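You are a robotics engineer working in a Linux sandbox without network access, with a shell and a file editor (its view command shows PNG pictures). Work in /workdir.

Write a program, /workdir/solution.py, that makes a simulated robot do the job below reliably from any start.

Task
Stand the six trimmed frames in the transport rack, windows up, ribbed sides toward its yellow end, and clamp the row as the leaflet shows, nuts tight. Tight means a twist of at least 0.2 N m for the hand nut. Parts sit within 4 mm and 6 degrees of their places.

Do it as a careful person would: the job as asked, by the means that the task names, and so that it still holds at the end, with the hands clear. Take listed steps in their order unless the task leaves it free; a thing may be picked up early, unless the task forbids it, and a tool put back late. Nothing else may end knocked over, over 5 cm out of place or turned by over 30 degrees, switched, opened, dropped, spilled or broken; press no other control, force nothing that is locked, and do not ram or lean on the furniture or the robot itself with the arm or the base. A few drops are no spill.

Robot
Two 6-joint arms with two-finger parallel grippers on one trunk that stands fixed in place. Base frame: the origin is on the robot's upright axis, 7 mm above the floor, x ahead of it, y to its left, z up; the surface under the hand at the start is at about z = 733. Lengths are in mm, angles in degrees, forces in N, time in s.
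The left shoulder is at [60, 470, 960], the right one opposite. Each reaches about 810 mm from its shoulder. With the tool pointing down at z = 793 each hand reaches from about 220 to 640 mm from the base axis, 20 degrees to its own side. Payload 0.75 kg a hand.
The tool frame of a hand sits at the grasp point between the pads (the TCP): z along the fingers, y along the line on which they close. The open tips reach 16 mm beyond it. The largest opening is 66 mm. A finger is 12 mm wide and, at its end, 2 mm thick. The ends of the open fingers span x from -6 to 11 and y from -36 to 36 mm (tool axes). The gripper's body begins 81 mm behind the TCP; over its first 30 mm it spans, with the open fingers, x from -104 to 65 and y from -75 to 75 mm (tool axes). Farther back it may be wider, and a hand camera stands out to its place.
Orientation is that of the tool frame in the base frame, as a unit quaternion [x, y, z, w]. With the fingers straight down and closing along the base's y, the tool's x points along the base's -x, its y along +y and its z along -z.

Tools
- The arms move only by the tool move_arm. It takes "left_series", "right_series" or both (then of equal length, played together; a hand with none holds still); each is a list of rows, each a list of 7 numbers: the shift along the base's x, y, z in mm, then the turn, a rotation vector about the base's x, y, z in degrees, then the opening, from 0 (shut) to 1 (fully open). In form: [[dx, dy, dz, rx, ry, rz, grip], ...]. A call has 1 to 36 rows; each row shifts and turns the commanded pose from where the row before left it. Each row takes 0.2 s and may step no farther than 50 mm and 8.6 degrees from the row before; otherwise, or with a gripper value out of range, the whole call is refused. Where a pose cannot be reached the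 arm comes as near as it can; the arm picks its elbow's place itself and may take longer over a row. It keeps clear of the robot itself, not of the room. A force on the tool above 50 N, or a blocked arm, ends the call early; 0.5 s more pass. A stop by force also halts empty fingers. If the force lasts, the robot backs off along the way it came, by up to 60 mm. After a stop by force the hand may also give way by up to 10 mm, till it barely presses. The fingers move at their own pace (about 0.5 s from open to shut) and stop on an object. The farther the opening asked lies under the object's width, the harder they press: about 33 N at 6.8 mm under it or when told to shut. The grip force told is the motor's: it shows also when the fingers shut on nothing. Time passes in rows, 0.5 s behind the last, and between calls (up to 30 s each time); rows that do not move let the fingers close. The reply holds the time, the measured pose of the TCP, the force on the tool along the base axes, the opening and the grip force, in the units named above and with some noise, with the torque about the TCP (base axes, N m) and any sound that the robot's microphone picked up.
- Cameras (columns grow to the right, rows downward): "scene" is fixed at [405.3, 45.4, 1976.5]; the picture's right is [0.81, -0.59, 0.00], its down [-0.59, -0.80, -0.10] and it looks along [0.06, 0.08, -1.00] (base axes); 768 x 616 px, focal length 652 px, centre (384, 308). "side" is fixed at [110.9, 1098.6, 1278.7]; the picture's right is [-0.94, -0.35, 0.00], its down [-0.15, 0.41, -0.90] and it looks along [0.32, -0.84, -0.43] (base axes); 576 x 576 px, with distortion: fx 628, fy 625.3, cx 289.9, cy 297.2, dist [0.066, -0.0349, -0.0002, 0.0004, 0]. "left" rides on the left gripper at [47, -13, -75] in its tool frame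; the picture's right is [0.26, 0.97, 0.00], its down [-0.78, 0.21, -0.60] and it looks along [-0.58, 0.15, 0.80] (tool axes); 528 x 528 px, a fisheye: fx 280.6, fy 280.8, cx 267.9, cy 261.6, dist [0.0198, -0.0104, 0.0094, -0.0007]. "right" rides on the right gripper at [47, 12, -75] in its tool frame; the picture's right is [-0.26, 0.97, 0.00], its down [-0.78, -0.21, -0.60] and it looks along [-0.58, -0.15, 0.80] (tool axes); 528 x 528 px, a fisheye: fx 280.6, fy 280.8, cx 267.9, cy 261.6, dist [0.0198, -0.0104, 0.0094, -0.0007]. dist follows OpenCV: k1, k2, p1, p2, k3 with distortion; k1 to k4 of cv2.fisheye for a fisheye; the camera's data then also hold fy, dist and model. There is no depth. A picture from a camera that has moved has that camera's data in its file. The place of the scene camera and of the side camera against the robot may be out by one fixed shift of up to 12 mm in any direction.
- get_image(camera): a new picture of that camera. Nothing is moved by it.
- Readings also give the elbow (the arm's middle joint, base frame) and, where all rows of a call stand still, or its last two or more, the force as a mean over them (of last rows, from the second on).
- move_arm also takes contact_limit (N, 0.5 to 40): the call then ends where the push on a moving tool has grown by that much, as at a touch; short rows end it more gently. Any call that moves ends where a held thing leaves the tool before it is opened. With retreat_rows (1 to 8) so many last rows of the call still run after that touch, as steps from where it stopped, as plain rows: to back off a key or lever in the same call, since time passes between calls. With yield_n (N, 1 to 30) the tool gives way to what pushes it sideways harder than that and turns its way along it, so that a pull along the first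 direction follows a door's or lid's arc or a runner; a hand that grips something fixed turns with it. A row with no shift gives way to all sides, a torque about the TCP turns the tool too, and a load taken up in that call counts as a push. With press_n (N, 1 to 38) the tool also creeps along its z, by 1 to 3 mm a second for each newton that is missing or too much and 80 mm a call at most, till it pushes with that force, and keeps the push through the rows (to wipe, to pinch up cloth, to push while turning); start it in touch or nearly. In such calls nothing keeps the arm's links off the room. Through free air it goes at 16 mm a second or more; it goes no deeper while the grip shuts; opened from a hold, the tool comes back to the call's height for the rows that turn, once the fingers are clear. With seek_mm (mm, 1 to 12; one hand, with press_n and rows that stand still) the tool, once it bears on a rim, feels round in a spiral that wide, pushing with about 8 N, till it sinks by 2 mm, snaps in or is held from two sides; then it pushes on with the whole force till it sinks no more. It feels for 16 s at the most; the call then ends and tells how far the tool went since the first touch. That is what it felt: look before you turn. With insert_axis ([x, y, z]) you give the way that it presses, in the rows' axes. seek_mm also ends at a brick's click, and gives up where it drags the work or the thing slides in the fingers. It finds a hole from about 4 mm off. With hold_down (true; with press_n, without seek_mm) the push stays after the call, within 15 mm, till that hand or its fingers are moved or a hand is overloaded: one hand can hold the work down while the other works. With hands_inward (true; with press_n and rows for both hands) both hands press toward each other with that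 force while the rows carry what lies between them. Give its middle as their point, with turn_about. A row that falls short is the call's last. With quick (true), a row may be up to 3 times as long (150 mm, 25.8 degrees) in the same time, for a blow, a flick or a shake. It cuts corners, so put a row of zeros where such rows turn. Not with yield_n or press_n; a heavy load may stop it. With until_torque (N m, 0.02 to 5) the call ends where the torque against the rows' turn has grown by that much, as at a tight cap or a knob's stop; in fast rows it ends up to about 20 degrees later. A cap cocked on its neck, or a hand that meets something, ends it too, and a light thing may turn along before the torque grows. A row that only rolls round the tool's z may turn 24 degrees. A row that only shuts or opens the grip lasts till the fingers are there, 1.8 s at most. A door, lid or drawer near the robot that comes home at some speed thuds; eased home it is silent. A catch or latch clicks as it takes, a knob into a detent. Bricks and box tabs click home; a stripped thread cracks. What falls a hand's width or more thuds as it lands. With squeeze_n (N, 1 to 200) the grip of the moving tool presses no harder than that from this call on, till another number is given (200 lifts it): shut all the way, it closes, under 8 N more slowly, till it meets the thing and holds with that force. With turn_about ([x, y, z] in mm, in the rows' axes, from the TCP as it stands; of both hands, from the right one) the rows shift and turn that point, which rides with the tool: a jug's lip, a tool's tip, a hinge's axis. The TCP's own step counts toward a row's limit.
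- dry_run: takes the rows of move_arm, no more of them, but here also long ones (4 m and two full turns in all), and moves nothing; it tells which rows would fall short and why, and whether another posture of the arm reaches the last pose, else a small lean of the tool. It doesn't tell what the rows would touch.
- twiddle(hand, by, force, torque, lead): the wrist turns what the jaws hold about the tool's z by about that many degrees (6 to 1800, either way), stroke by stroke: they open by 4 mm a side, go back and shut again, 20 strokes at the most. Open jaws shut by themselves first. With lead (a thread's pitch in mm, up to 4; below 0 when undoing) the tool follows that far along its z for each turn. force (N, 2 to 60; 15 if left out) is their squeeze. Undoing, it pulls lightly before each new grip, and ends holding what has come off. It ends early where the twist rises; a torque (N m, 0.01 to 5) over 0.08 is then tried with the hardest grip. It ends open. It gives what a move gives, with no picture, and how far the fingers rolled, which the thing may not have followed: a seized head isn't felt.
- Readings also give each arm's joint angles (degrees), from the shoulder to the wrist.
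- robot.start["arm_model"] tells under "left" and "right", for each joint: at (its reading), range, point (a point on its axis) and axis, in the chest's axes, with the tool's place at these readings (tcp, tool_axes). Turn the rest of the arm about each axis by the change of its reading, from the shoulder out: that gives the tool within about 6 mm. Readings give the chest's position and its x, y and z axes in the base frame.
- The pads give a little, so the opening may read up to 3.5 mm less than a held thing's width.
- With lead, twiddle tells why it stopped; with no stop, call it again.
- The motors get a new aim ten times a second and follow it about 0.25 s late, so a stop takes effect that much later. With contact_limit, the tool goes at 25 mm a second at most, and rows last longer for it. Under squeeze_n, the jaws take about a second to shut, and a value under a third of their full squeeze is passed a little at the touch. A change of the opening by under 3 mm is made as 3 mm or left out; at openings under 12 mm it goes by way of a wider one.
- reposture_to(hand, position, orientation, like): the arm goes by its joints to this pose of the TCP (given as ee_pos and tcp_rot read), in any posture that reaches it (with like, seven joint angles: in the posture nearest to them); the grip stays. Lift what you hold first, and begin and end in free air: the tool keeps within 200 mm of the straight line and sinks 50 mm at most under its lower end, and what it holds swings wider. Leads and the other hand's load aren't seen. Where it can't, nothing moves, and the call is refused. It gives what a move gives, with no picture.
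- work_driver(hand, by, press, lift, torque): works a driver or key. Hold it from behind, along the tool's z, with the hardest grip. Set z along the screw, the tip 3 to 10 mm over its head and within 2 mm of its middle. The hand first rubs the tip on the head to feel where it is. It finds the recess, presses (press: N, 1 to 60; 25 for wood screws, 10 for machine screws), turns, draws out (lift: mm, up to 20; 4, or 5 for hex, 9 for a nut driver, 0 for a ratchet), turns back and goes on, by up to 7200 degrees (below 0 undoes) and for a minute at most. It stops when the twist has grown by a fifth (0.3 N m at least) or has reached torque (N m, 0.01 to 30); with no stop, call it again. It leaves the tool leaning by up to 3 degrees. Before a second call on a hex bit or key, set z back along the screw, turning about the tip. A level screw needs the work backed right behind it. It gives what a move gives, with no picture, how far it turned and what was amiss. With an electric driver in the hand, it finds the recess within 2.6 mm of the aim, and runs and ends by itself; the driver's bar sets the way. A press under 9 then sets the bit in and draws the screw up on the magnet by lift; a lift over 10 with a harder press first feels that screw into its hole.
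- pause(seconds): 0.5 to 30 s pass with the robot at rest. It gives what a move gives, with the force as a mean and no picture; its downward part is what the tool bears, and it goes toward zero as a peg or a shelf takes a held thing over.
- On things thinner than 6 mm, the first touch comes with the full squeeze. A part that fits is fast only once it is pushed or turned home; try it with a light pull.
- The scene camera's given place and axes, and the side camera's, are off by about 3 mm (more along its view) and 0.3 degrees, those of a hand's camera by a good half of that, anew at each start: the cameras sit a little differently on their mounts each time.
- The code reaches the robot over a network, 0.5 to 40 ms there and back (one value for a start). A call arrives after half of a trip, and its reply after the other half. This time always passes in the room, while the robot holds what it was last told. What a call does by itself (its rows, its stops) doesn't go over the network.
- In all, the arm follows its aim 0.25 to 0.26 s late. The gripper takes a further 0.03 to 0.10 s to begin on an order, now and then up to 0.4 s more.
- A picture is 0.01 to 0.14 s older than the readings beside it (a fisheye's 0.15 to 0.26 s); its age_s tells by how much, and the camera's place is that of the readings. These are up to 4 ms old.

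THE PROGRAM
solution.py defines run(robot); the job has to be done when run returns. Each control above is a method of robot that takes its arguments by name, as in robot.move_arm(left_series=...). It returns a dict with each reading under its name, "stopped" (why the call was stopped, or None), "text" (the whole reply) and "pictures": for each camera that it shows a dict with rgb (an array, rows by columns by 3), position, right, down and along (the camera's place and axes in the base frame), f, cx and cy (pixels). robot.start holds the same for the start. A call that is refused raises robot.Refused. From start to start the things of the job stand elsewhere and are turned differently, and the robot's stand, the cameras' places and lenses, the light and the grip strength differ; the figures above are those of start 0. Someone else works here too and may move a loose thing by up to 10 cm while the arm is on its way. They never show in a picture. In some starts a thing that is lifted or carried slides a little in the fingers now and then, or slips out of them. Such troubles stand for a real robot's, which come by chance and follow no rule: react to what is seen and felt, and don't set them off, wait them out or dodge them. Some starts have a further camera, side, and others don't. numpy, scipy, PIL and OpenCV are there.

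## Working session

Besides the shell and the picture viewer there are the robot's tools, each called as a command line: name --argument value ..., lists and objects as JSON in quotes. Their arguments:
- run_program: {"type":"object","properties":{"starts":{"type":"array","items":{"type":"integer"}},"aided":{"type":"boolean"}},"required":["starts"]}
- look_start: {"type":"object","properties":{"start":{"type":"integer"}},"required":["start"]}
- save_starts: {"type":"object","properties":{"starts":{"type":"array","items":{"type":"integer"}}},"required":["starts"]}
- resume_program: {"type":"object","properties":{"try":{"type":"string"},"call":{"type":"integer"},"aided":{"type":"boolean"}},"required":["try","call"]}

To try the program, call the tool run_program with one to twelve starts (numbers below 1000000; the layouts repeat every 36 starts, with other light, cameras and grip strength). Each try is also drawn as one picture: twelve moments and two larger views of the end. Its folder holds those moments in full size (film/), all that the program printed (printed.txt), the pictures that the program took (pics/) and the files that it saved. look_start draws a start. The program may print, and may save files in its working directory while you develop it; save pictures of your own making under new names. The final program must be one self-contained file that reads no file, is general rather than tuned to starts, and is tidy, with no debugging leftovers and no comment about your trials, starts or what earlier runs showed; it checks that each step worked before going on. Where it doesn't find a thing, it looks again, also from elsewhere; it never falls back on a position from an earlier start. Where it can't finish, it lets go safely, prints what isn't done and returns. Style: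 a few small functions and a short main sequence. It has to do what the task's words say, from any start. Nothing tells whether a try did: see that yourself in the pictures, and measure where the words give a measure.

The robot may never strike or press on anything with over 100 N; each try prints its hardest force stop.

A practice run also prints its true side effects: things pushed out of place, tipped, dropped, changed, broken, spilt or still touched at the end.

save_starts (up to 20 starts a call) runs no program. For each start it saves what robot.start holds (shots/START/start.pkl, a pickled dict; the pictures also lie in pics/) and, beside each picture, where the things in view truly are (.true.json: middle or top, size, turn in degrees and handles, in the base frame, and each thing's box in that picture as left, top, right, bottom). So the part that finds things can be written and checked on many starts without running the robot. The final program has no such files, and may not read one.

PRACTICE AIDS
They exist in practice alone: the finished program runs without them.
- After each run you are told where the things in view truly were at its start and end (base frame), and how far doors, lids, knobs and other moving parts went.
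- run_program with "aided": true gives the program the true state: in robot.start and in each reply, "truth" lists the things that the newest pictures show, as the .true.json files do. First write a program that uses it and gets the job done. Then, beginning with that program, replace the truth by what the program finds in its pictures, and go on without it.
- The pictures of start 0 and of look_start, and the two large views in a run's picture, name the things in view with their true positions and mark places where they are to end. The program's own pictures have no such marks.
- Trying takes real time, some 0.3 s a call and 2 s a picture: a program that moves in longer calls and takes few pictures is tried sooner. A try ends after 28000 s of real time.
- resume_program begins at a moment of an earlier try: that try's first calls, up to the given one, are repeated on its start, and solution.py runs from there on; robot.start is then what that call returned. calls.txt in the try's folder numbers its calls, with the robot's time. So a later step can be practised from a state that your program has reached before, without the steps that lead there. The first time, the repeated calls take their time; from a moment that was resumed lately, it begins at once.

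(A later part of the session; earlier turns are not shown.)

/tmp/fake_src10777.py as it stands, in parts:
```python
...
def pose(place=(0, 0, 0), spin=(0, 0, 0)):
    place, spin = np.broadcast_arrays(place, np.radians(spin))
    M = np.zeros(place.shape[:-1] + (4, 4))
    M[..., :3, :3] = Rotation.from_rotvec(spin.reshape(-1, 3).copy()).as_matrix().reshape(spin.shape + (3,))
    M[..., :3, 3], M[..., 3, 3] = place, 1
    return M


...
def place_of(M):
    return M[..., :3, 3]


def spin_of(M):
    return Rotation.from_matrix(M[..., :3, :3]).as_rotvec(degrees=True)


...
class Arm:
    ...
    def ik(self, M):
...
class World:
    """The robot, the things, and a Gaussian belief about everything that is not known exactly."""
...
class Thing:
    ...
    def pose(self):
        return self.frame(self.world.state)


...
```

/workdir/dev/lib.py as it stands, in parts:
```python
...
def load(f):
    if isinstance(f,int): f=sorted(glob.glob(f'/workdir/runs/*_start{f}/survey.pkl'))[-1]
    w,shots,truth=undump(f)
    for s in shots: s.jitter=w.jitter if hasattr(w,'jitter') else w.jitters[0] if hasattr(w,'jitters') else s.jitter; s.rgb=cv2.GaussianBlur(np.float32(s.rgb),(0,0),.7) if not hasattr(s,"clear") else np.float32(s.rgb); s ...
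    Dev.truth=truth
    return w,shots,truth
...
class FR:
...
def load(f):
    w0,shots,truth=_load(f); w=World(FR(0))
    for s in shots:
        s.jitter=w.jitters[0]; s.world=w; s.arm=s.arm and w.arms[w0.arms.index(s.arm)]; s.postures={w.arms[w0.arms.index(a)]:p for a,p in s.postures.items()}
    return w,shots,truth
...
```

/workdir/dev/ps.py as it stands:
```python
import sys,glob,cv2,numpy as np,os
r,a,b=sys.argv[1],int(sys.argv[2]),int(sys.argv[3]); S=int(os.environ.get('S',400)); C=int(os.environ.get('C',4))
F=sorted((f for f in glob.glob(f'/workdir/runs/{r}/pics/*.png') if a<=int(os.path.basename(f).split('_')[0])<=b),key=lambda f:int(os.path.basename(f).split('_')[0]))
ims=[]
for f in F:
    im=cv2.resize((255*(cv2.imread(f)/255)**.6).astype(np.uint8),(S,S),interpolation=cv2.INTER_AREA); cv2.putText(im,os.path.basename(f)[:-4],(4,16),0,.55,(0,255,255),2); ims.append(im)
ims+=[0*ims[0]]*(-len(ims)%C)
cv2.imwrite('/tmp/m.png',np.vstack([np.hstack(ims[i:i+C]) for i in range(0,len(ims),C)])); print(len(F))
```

View /tmp/m.png

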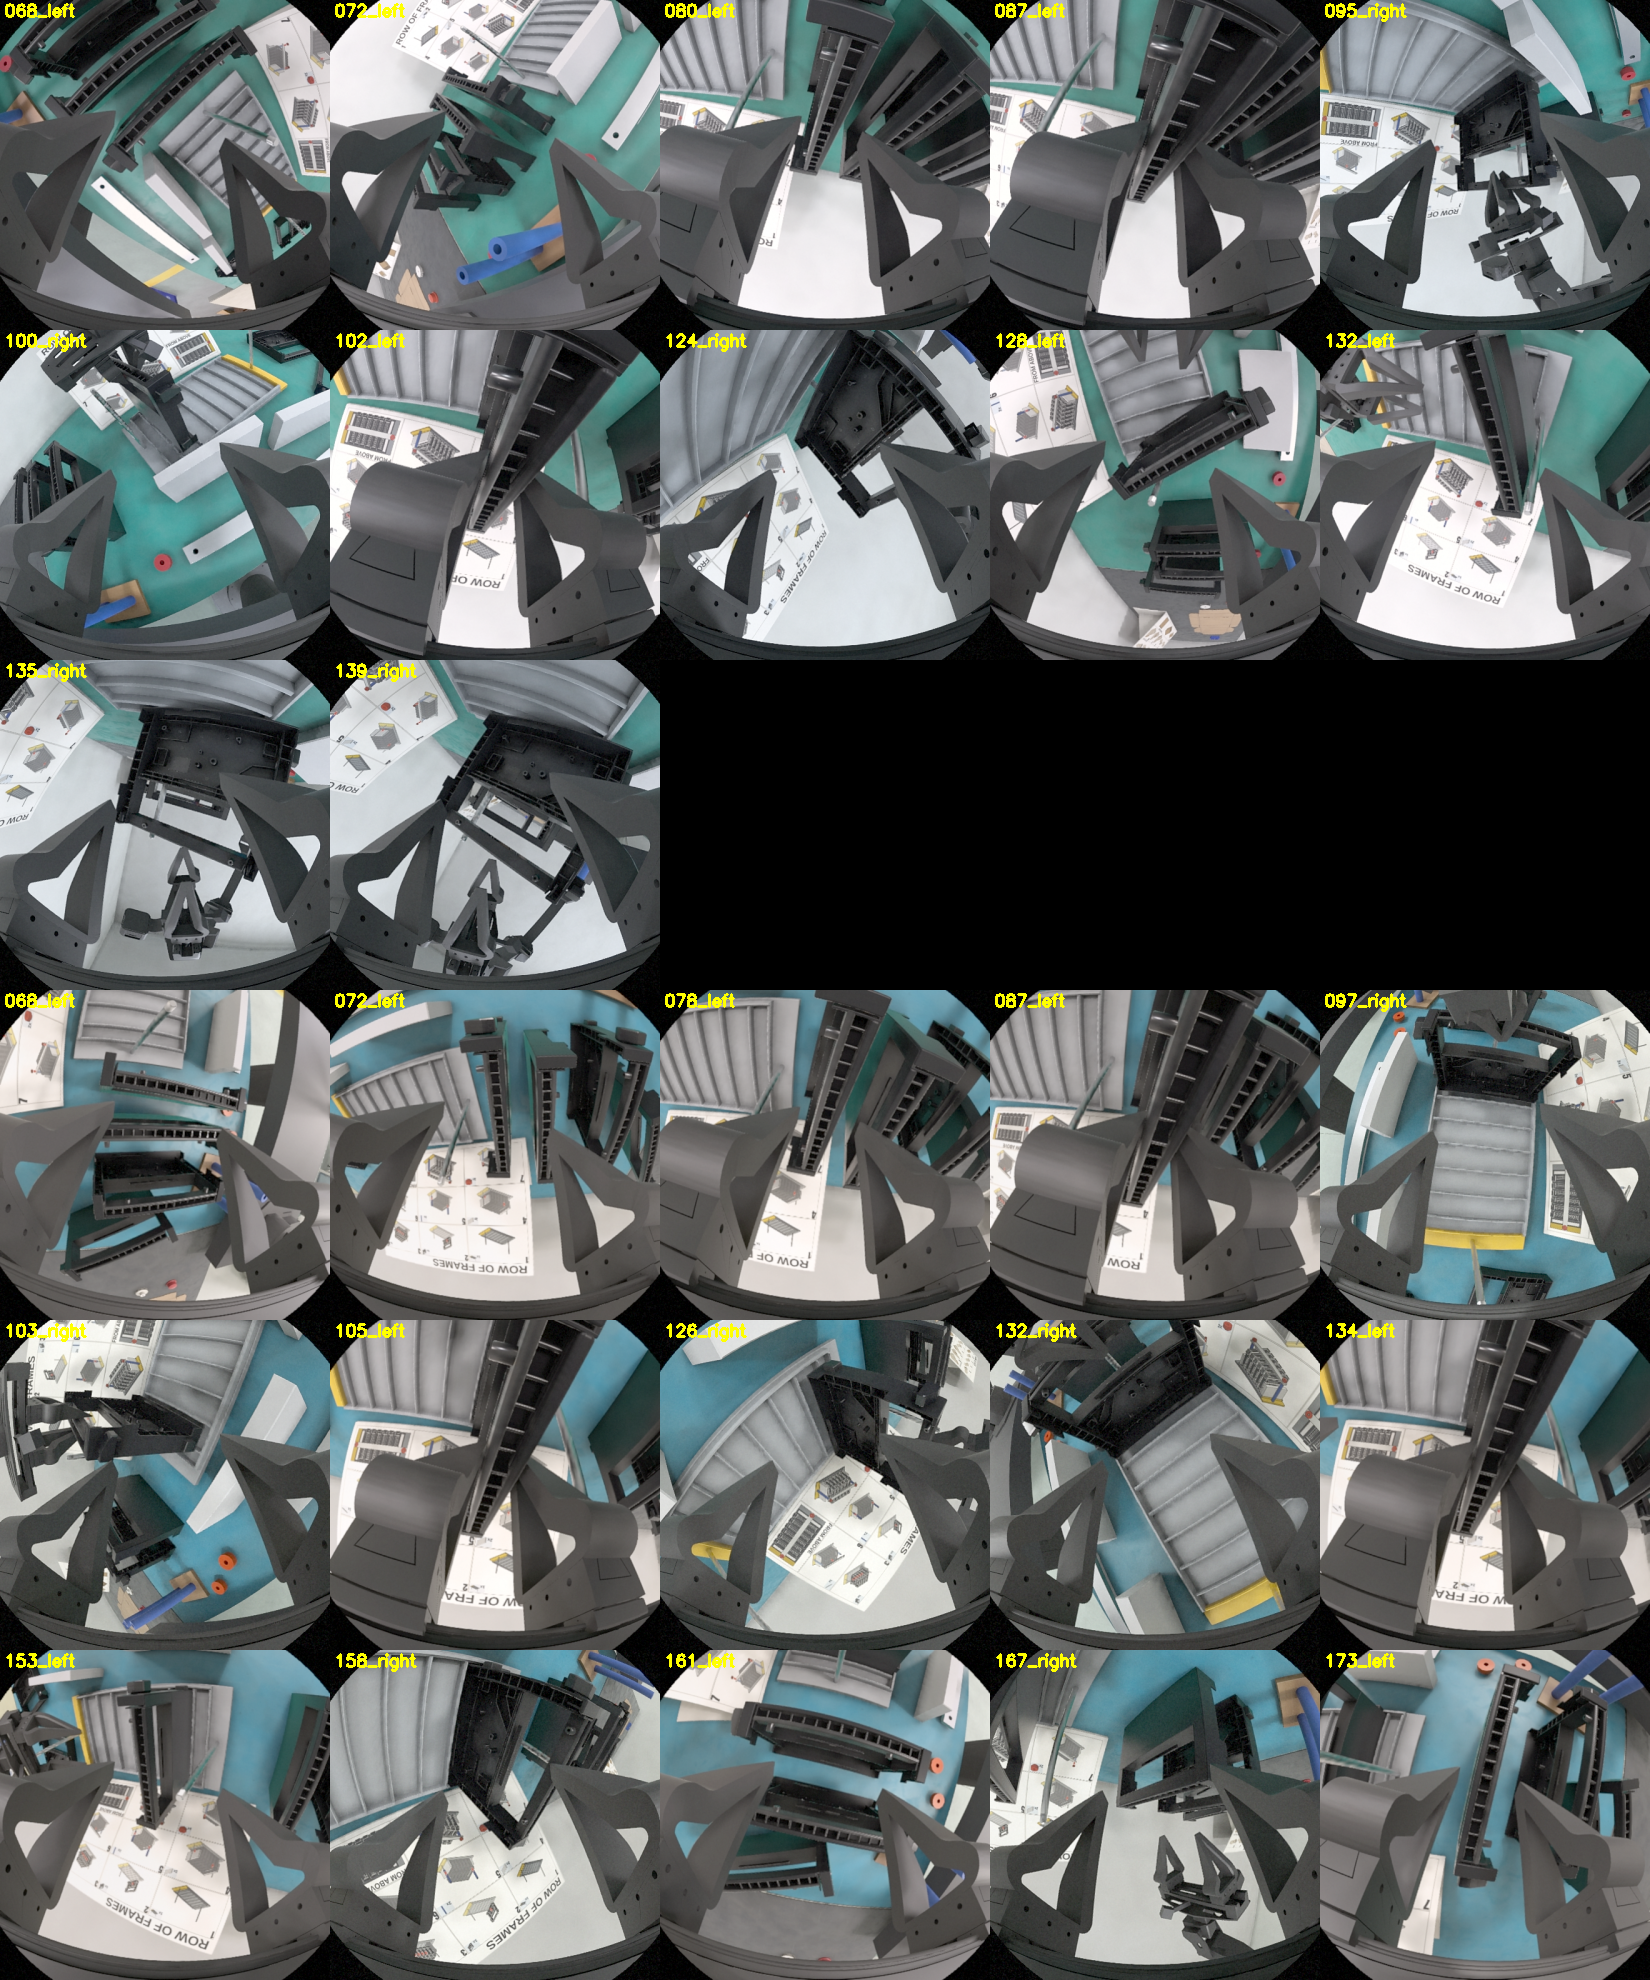

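```bash
cd /workdir && S=330 C=5 python3 dev/ps.py 032_start418 172 290
```

```text
35
```

View /tmp/m.png

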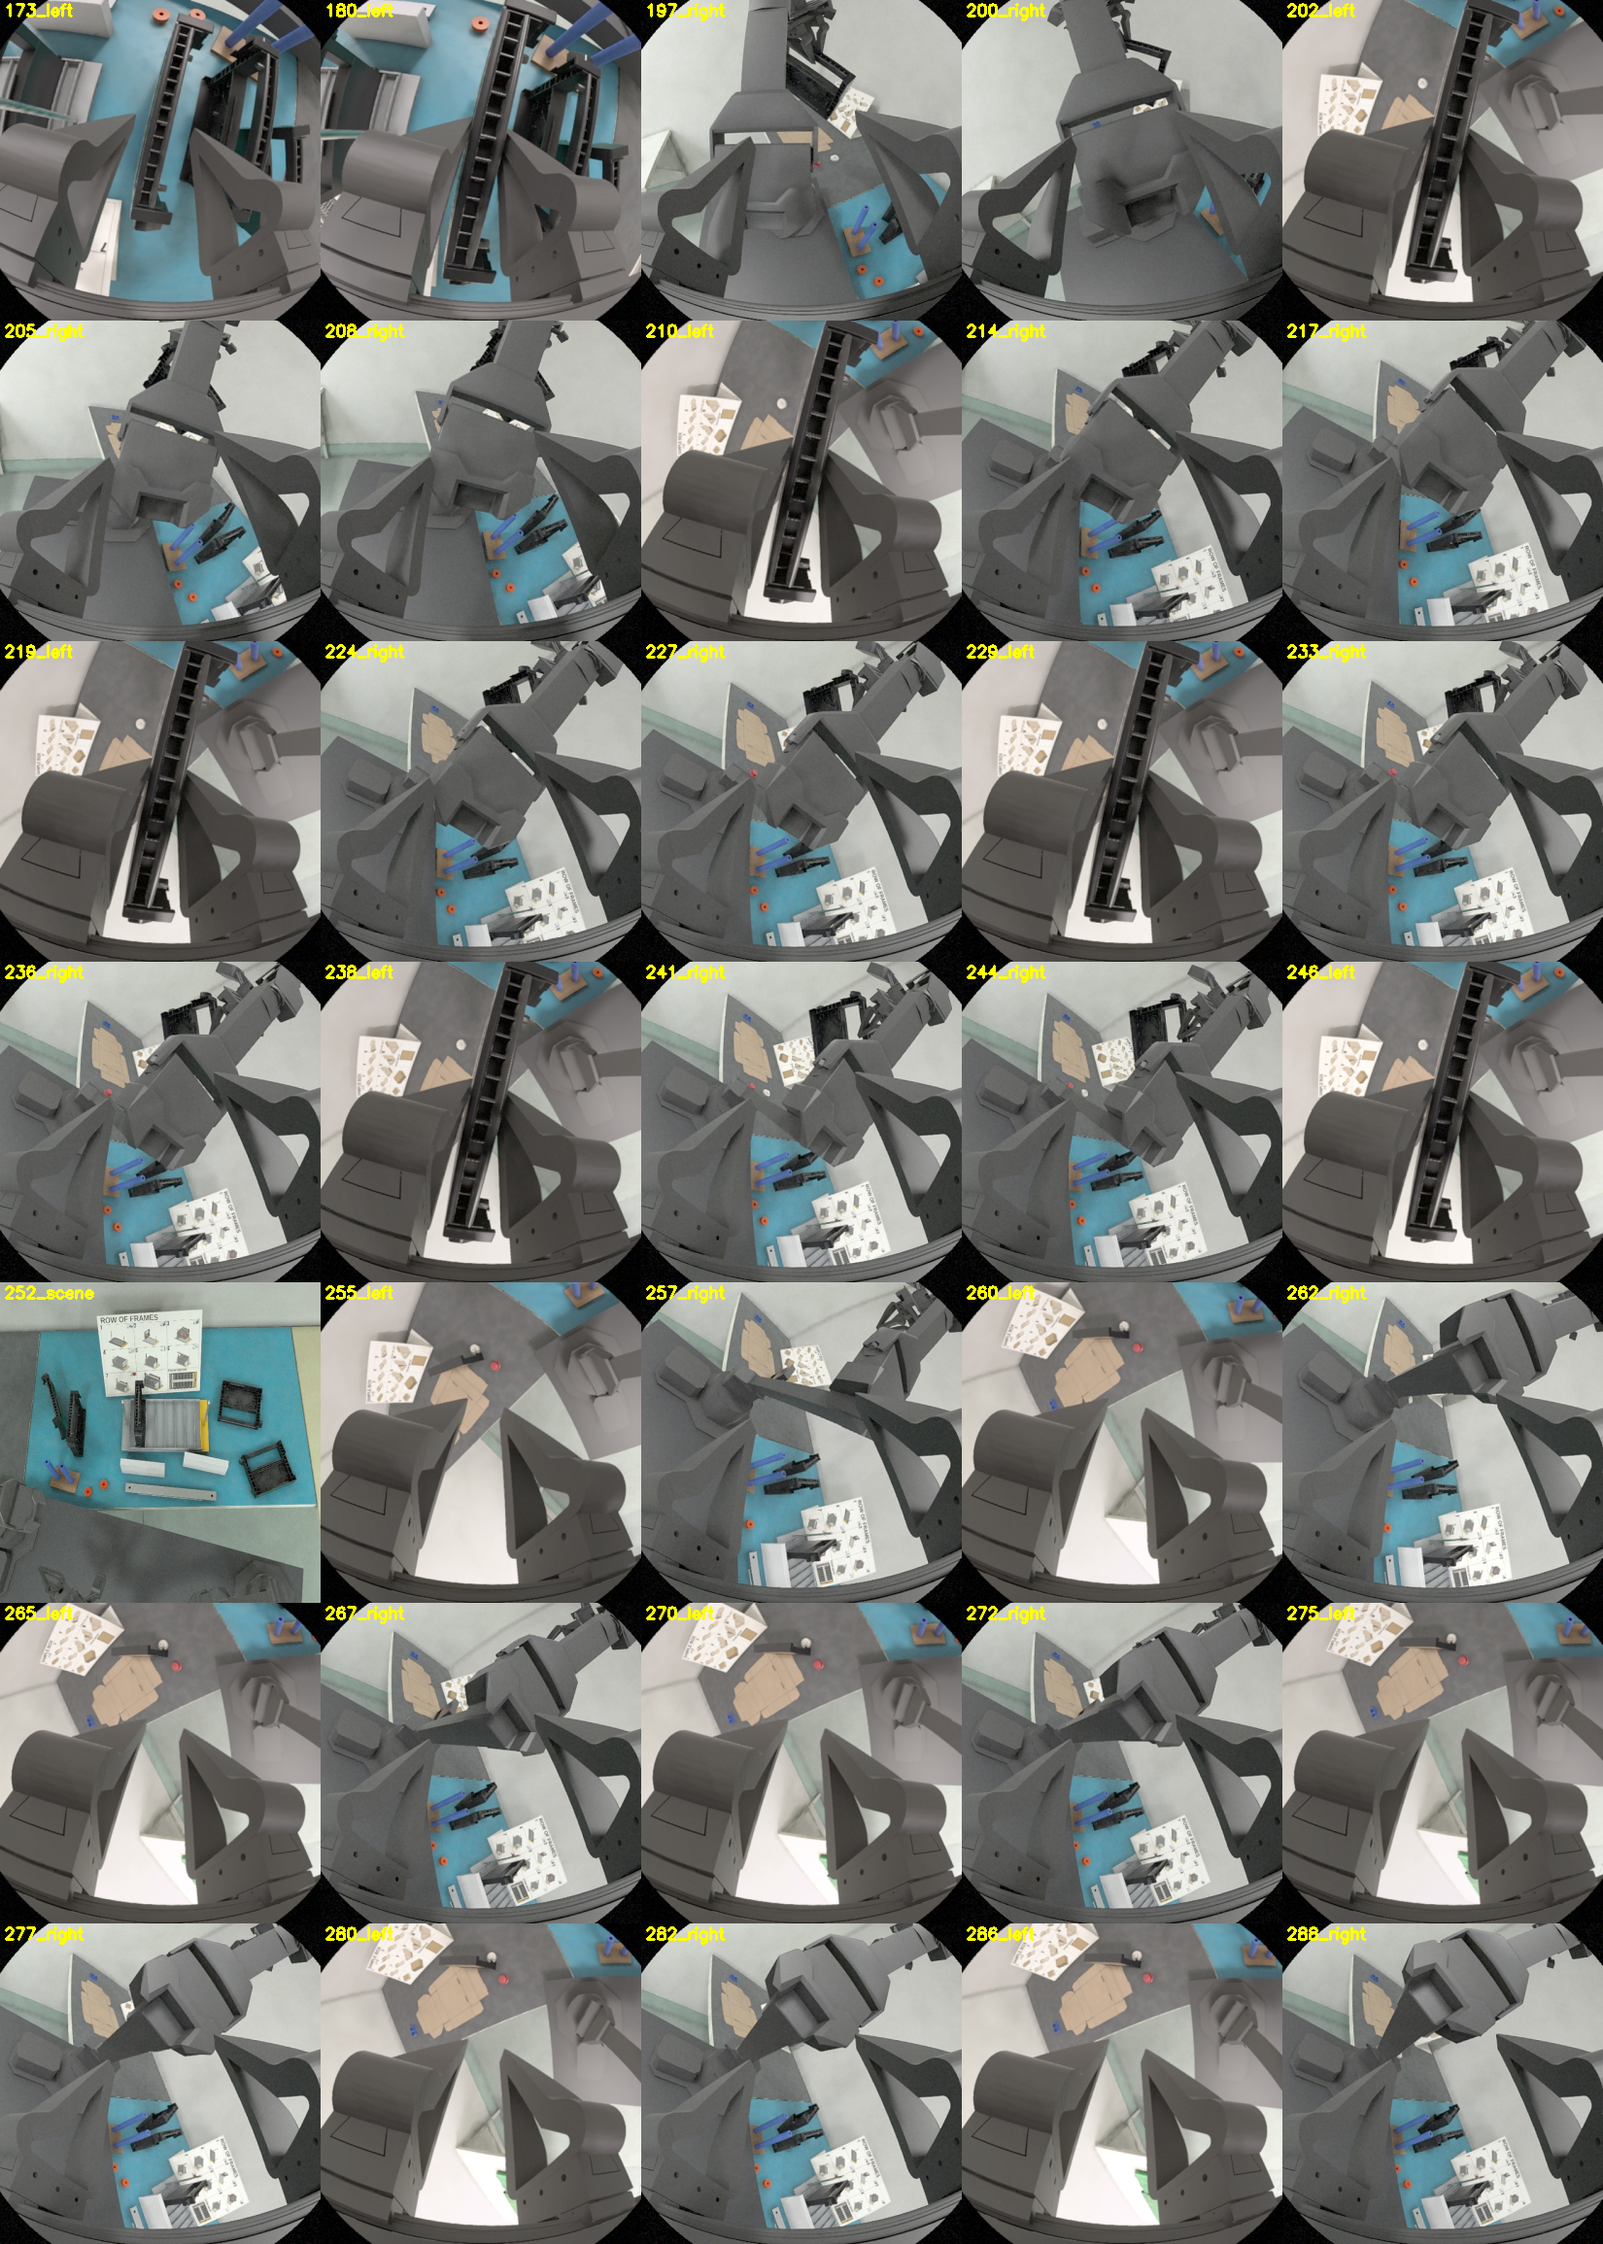

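View /workdir/runs/032_start418/film.png

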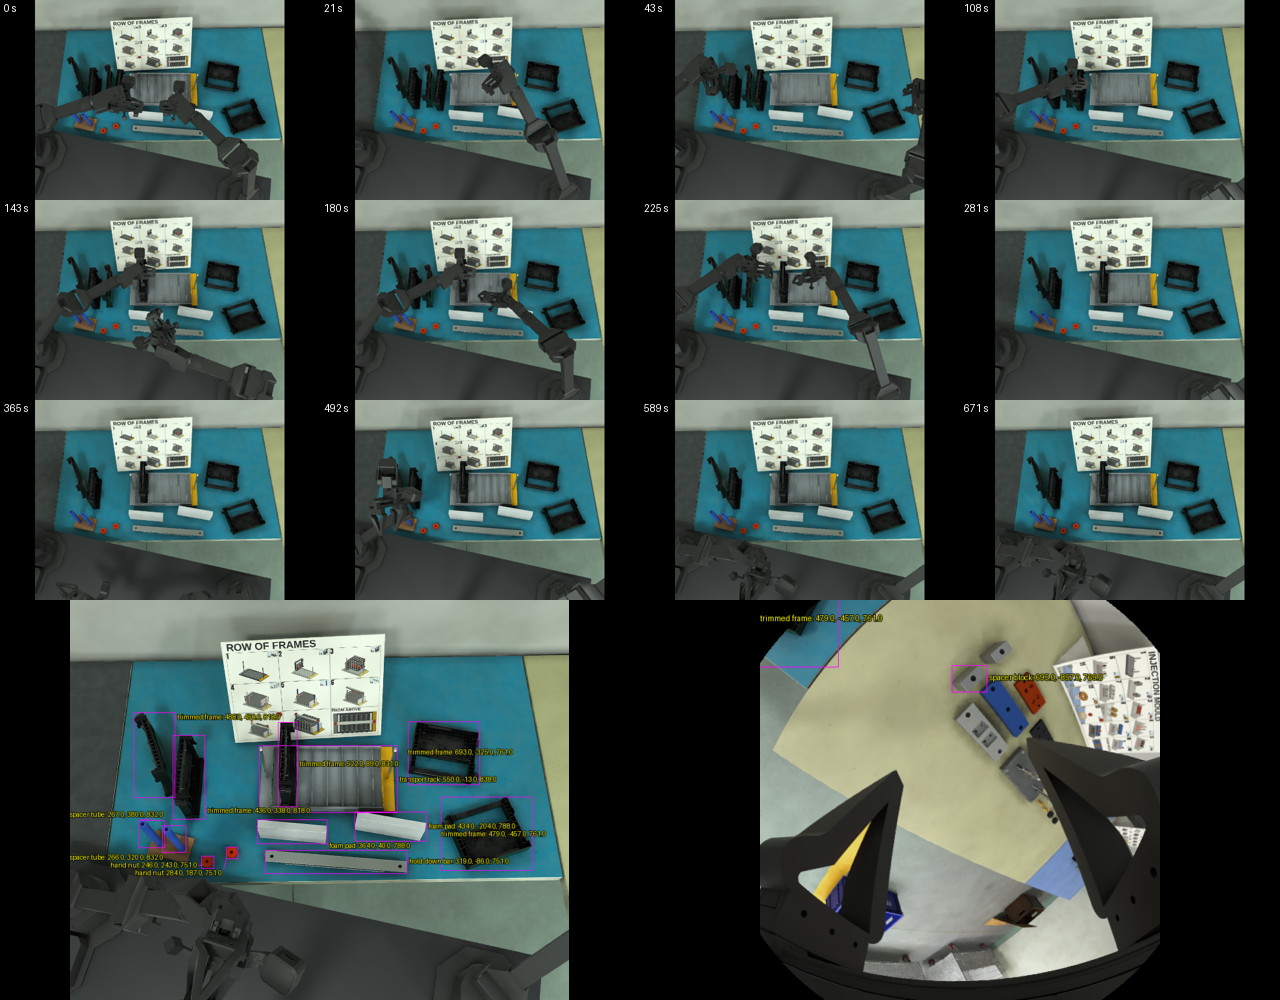

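```bash
cd /workdir && sed -n 135,215p runs/032_start418/calls.txt | awk '{printf "%s:%s:%s ",$1,$2,substr($4,1,1)}'; cat > dev/pq.py <<'E'
exec(open('/workdir/dev/lib.py').read())
r,a,b=sys.argv[1],int(sys.argv[2]),int(sys.argv[3]); w=World(FR(0))
for f in sorted(glob.glob(f'/workdir/runs/{r}/pics/*.json'),key=lambda f:int(os.path.basename(f).split('_')[0])):
    n,c=os.path.basename(f)[:-5].split('_')
    if a<=int(n)<=b and c in('left','right'):
        d=json.load(open(f)); arm=w.arms[c=='right']; M=pose(d['position'],spin_of(np.transpose([d['right'],d['down'],d['along']])))@inv(arm.mount); print(n,c,place_of(M).round(),arm.ik(M).round())
E
echo; python3 dev/pq.py 032_start418 165 300
```

```text
135:232.8:p 136:232.8:g 137:235.2:m 138:237.9:m 139:239.8:m 140:240.8:p 141:240.8:g 142:245.1:m 143:251.5:m 144:255.1:m 145:256.1:p 146:256.1:g 147:258.8:m 148:261.1:m 149:262.6:m 150:265.6:m 151:266.6:p 152:266.6:g 153:278.3:m 154:280.6:m 155:284.8:m 156:285.7:m 157:286.5:m 158:287.3:m 159:288.1:m 160:289.0:m 161:289.9:m 162:290.8:m 163:292.9:m 164:293.8:m 165:300.8:m 166:301.8:p 167:301.8:g 168:303.5:m 169:304.5:p 170:304.5:g 171:305.6:p 172:305.6:g 173:311.3:m 174:312.3:p 175:312.3:g 176:313.1:m 177:314.1:p 178:314.1:g 179:315.1:p 180:315.2:g 181:320.2:m 182:321.2:p 183:321.2:g 184:322.0:m 185:323.0:p 186:323.0:g 187:324.1:p 188:324.1:g 189:328.8:m 190:329.7:m 191:330.5:m 192:331.5:p 193:331.5:g 194:332.4:m 195:333.4:p 196:333.4:g 197:334.4:p 198:334.4:g 199:339.4:m 200:340.4:p 201:340.4:g 202:341.3:m 203:342.3:p 204:342.3:g 205:343.3:p 206:343.4:g 207:348.4:m 208:349.4:p 209:349.5:g 210:350.3:m 211:351.3:p 212:351.3:g 213:352.4:p 214:352.4:g 215:357.2:m 
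167 right [393. 175. 924.] [ 65.  59.  30. -12.  47.  10.]
173 left [497. 268. 924.] [ 19.  49.  43.  16. 113.  32.]
180 left [475. 262. 923.] [ 20.  44.  54.  16. 108.  32.]
197 right [  62.  218. 1243.] [  94.   29.   50.  -49.   20. -140.]
200 right [  18.  233. 1209.] [ 102.   39.   39.  -69.   36. -107.]
202 left [ 123.  491. 1274.] [  97.  -42.   82.  -43.  154. -178.]
205 right [  -1.  209. 1212.] [ 103.   30.   53.  -73.   31. -138.]
208 right [   4.  210. 1205.] [ 102.   30.   52.  -60.   31. -151.]
210 left [ 123.  489. 1274.] [  97.  -41.   82.  -43.  154. -177.]
214 right [  -1.  210. 1206.] [ 102.   30.   51.  -58.   31. -173.]
217 right [  -7.  207. 1191.] [ 103.   30.   53.  -60.   32. -173.]
219 left [ 123.  489. 1274.] [  97.  -41.   82.  -43.  154. -177.]
224 right [ -12.  214. 1202.] [ 104.   32.   49.  -61.   33. -173.]
227 right [ -24.  215. 1197.] [ 106.   34.   47.  -65.   36. -173.]
229 left [ 123.  489. 1274.] [  97.  -42.   82.  -43.  154. -177.]
233 right [ -26.  215. 1194.] [ 106.   34.   47.  -66.   36. -173.]
236 right [ -26.  215. 1195.] [ 106.   35.   47.  -67.   36. -173.]
238 left [ 123.  489. 1274.] [  97.  -42.   82.  -43.  154. -177.]
241 right [ -49.  217. 1179.] [ 109.   39.   42.  -68.   42. -173.]
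244 right [ -52.  216. 1178.] [ 110.   39.   42.  -70.   43. -173.]
246 left [ 123.  489. 1274.] [  97.  -42.   82.  -43.  154. -177.]
255 left [ 124.  523. 1296.] [ 85. -41.  76. -57. 156. 158.]
257 right [ -16.  198. 1139.] [ 107.   31.   61.  -74.   38. -169.]
260 left [  95.  517. 1321.] [ 107.  -34.   68.  -65.  174. -173.]
262 right [ -23.  200. 1151.] [ 107.   31.   59.  -72.   37. -173.]
265 left [  91.  518. 1323.] [ 109.  -34.   67.  -63.  175. -168.]
267 right [ -59.  226. 1167.] [ 111.   46.   33.  -72.   48. -173.]
270 left [  87.  519. 1325.] [ 113.  -33.   66.  -46.  178. -147.]
272 right [ -60.  226. 1167.] [ 111.   46.   32.  -71.   48. -173.]
275 left [  79.  521. 1328.] [118. -32.  66.  74. 178. -21.]
277 right [ -61.  227. 1166.] [ 111.   47.   31.  -72.   48. -173.]
280 left [  75.  523. 1330.] [121. -32.  65.  86. 176.  -6.]
282 right [ -63.  228. 1166.] [ 111.   48.   30.  -72.   48. -173.]
286 left [  69.  524. 1333.] [125. -31.  64.  92. 173.   5.]
288 right [ -63.  229. 1164.] [ 111.   48.   30.  -72.   48. -172.]
291 left [  69.  525. 1333.] [125. -31.  64.  92. 173.   5.]
293 right [ -63.  229. 1164.] [ 111.   48.   30.  -72.   48. -172.]
296 left [  60.  530. 1338.] [132. -30.  63.  94. 168.  11.]
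298 right [ -65.  231. 1165.] [ 112.   49.   28.  -73.   48. -172.]
```

```bash
cd /workdir && cat runs/032_start418/pics/202_left.json; echo; cat runs/032_start418/pics/197_right.json; echo; cat runs/032_start418/pics/180_left.json; ls runs/032_start418/film
```

```text
{"position": [133.6, 436.2, 1343.6], "right": [-0.5986, -0.6632, -0.4493], "down": [-0.7848, 0.3732, 0.4947], "along": [-0.1603, 0.6488, -0.744], "f": 280.6, "cx": 267.9, "cy": 261.6, "fy": 280.8, "dist": [0.0198, -0.0104, 0.0094, -0.0007], "model": "fisheye", "age_s": 0.185}
{"position": [54.3, 144.5, 1294.0], "right": [0.9753, -0.1863, -0.1187], "down": [-0.2081, -0.5947, -0.7765], "along": [0.0741, 0.7821, -0.6188], "f": 280.6, "cx": 267.9, "cy": 261.6, "fy": 280.8, "dist": [0.0198, -0.0104, 0.0094, -0.0007], "model": "fisheye", "age_s": 0.225}
{"position": [475.4, 247.9, 1011.3], "right": [-0.397, 0.9091, 0.1263], "down": [0.9155, 0.3823, 0.1256], "along": [0.066, 0.1655, -0.984], "f": 280.6, "cx": 267.9, "cy": 261.6, "fy": 280.8, "dist": [0.0198, -0.0104, 0.0094, -0.0007], "model": "fisheye", "age_s": 0.185}00_0s.png
01_21s.png
02_43s.png
03_108s.png
04_143s.png
05_180s.png
06_225s.png
07_281s.png
08_365s.png
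09_492s.png
10_589s.png
11_671s.png
```

View /workdir/runs/032_start419/film.png

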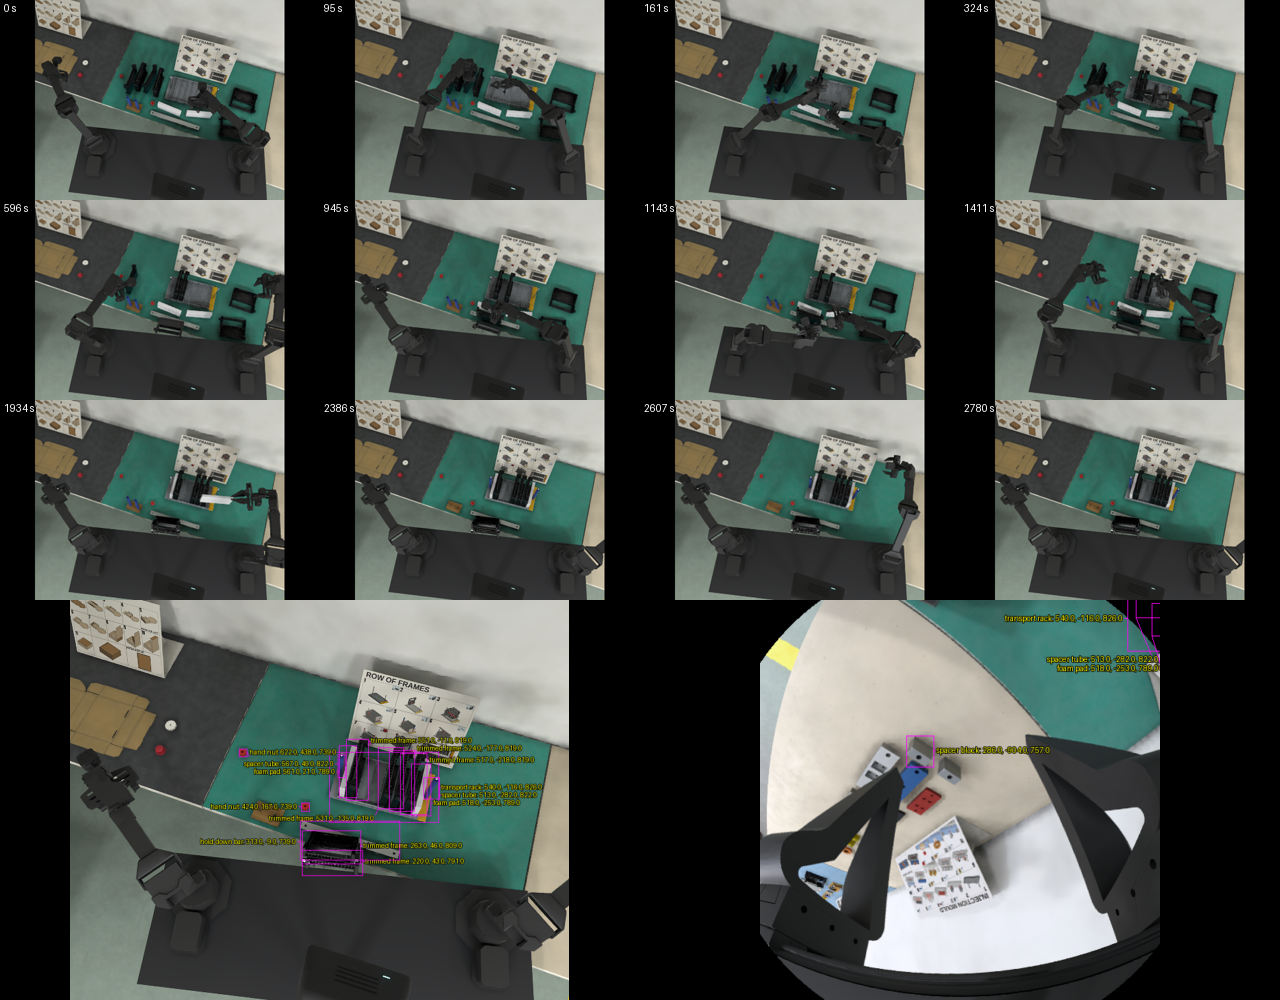

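View /workdir/runs/032_start414/film.png

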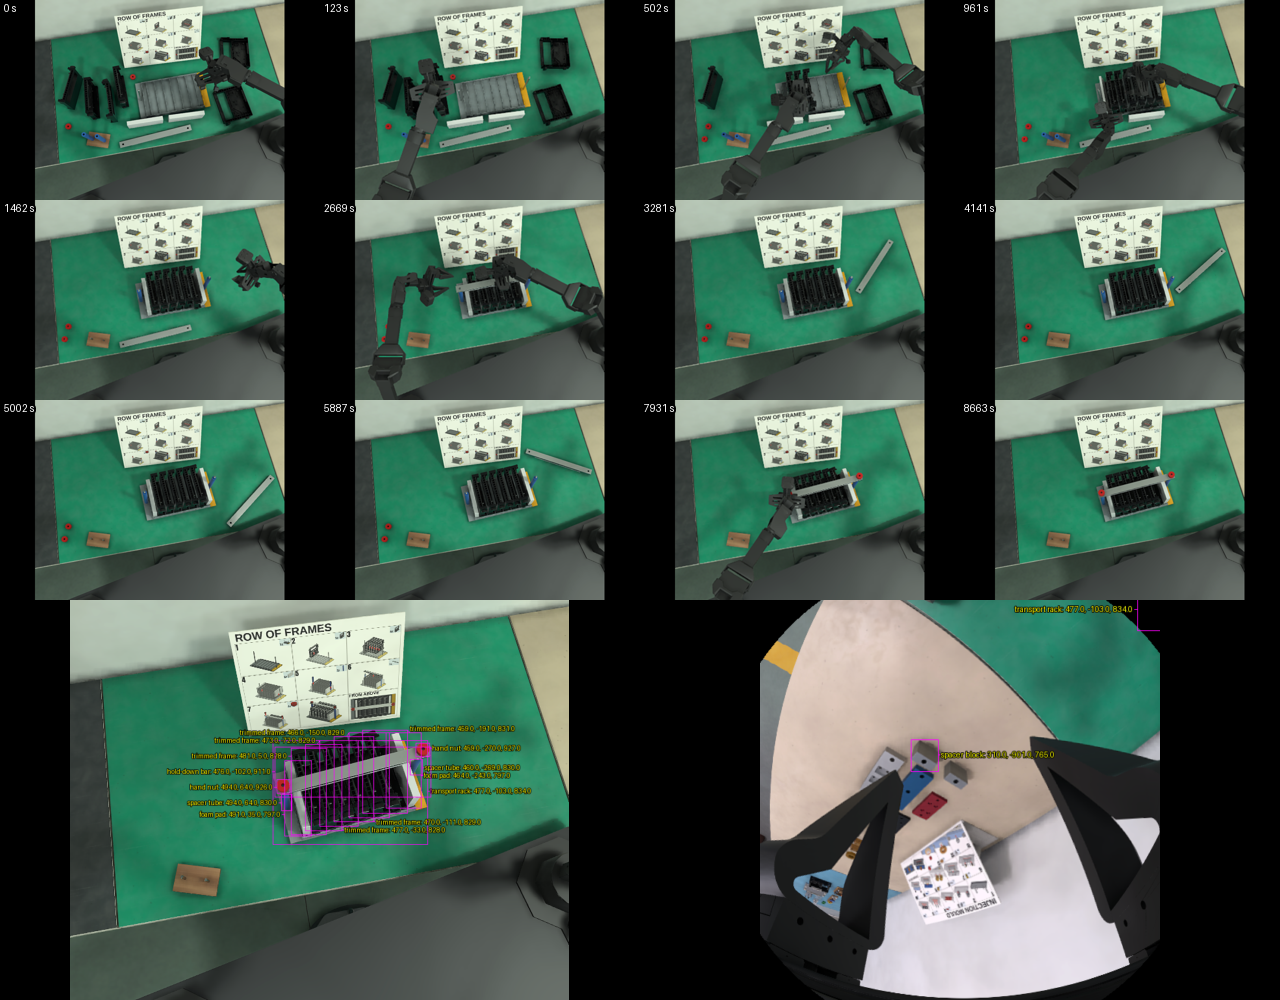

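```bash
cd /workdir && for r in 414 419 426 421 423; do ls runs/032_start$r/pics/*scene.png | sed 's/.*\///; s/_scene.png//' | sort -n | tr '\n' ' '; echo; done
```

```text
000 006 1207 1670 2116 2572 3044 3525 
000 006 333 568 655 711 767 1283 1338 1418 1473 
000 006 672 746 818 888 957 1029 1102 1174 1247 
000 006 989 
000 006 459 
```

```bash
cd /workdir && S=270 C=6 python3 dev/ps.py 032_start419 135 332
```

```text
32
```

View /tmp/m.png

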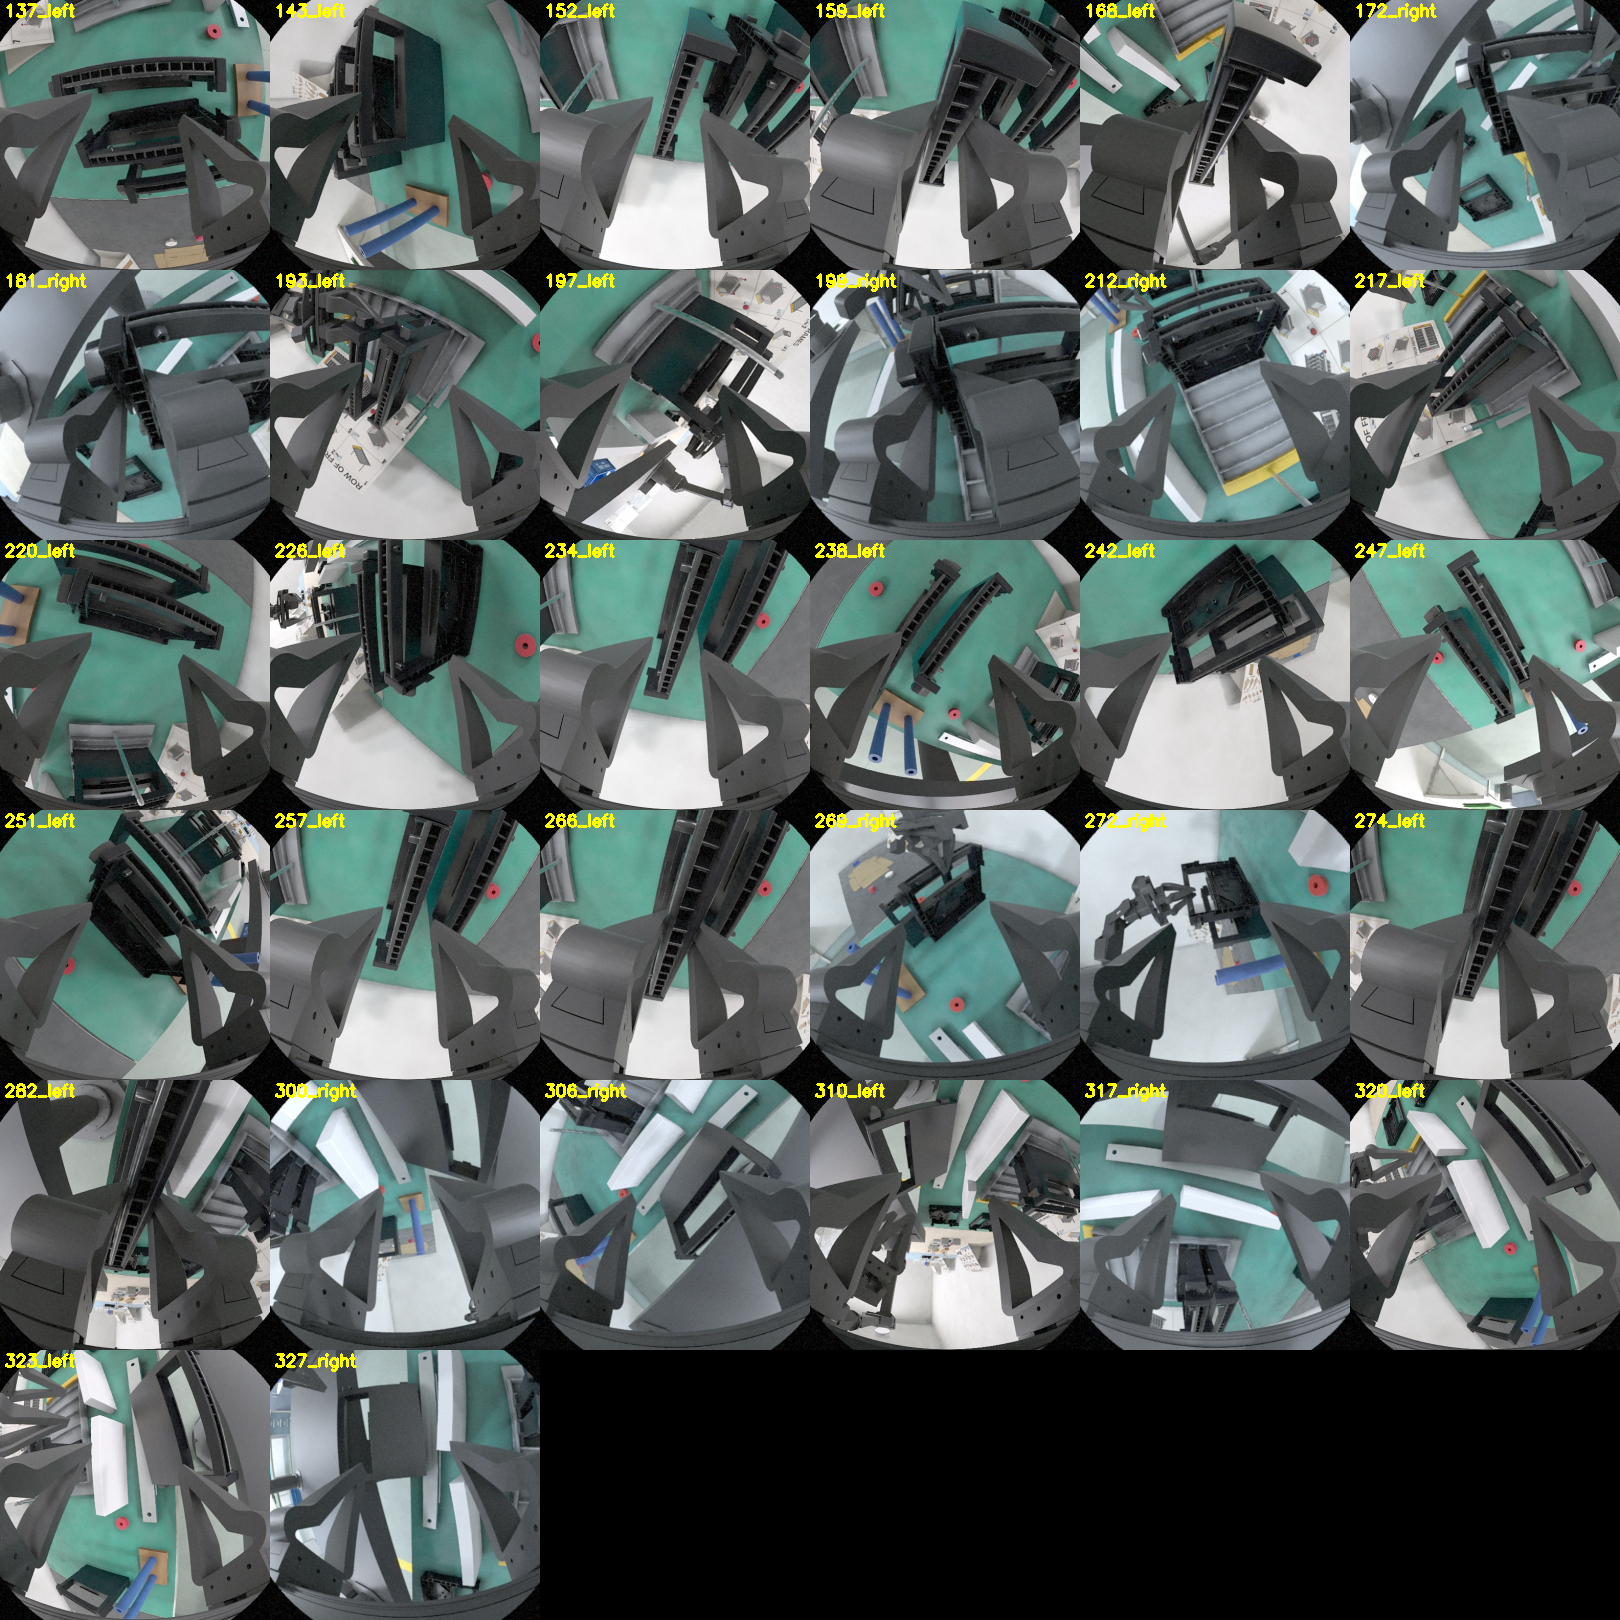

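```bash
cd /workdir && ls runs/032_start414/pics/*.png | sed 's/.*\///; s/.png//' | sort -n | awk -F_ '$1>640&&$1<1000{printf "%s%s ",$1,substr($2,1,1)}'; S=330 C=5 python3 dev/ps.py 032_start414 775 900; cp /tmp/m.png /tmp/m1.png; S=330 C=5 python3 dev/ps.py 032_start426 570 670
```

```text
669l 672l 676l 682l 688l 694l 698l 702r 710r 718l 721l 723r 750r 755r 760r 763l 769r 775r 783l 787l 789r 810l 814l 816r 834l 838l 840r 855l 859l 861r 867l 871l 873r 892l 897l 899r 918l 922l 924r 943l 947l 949r 955l 960l 962r 980l 984l 986r 19
18
```

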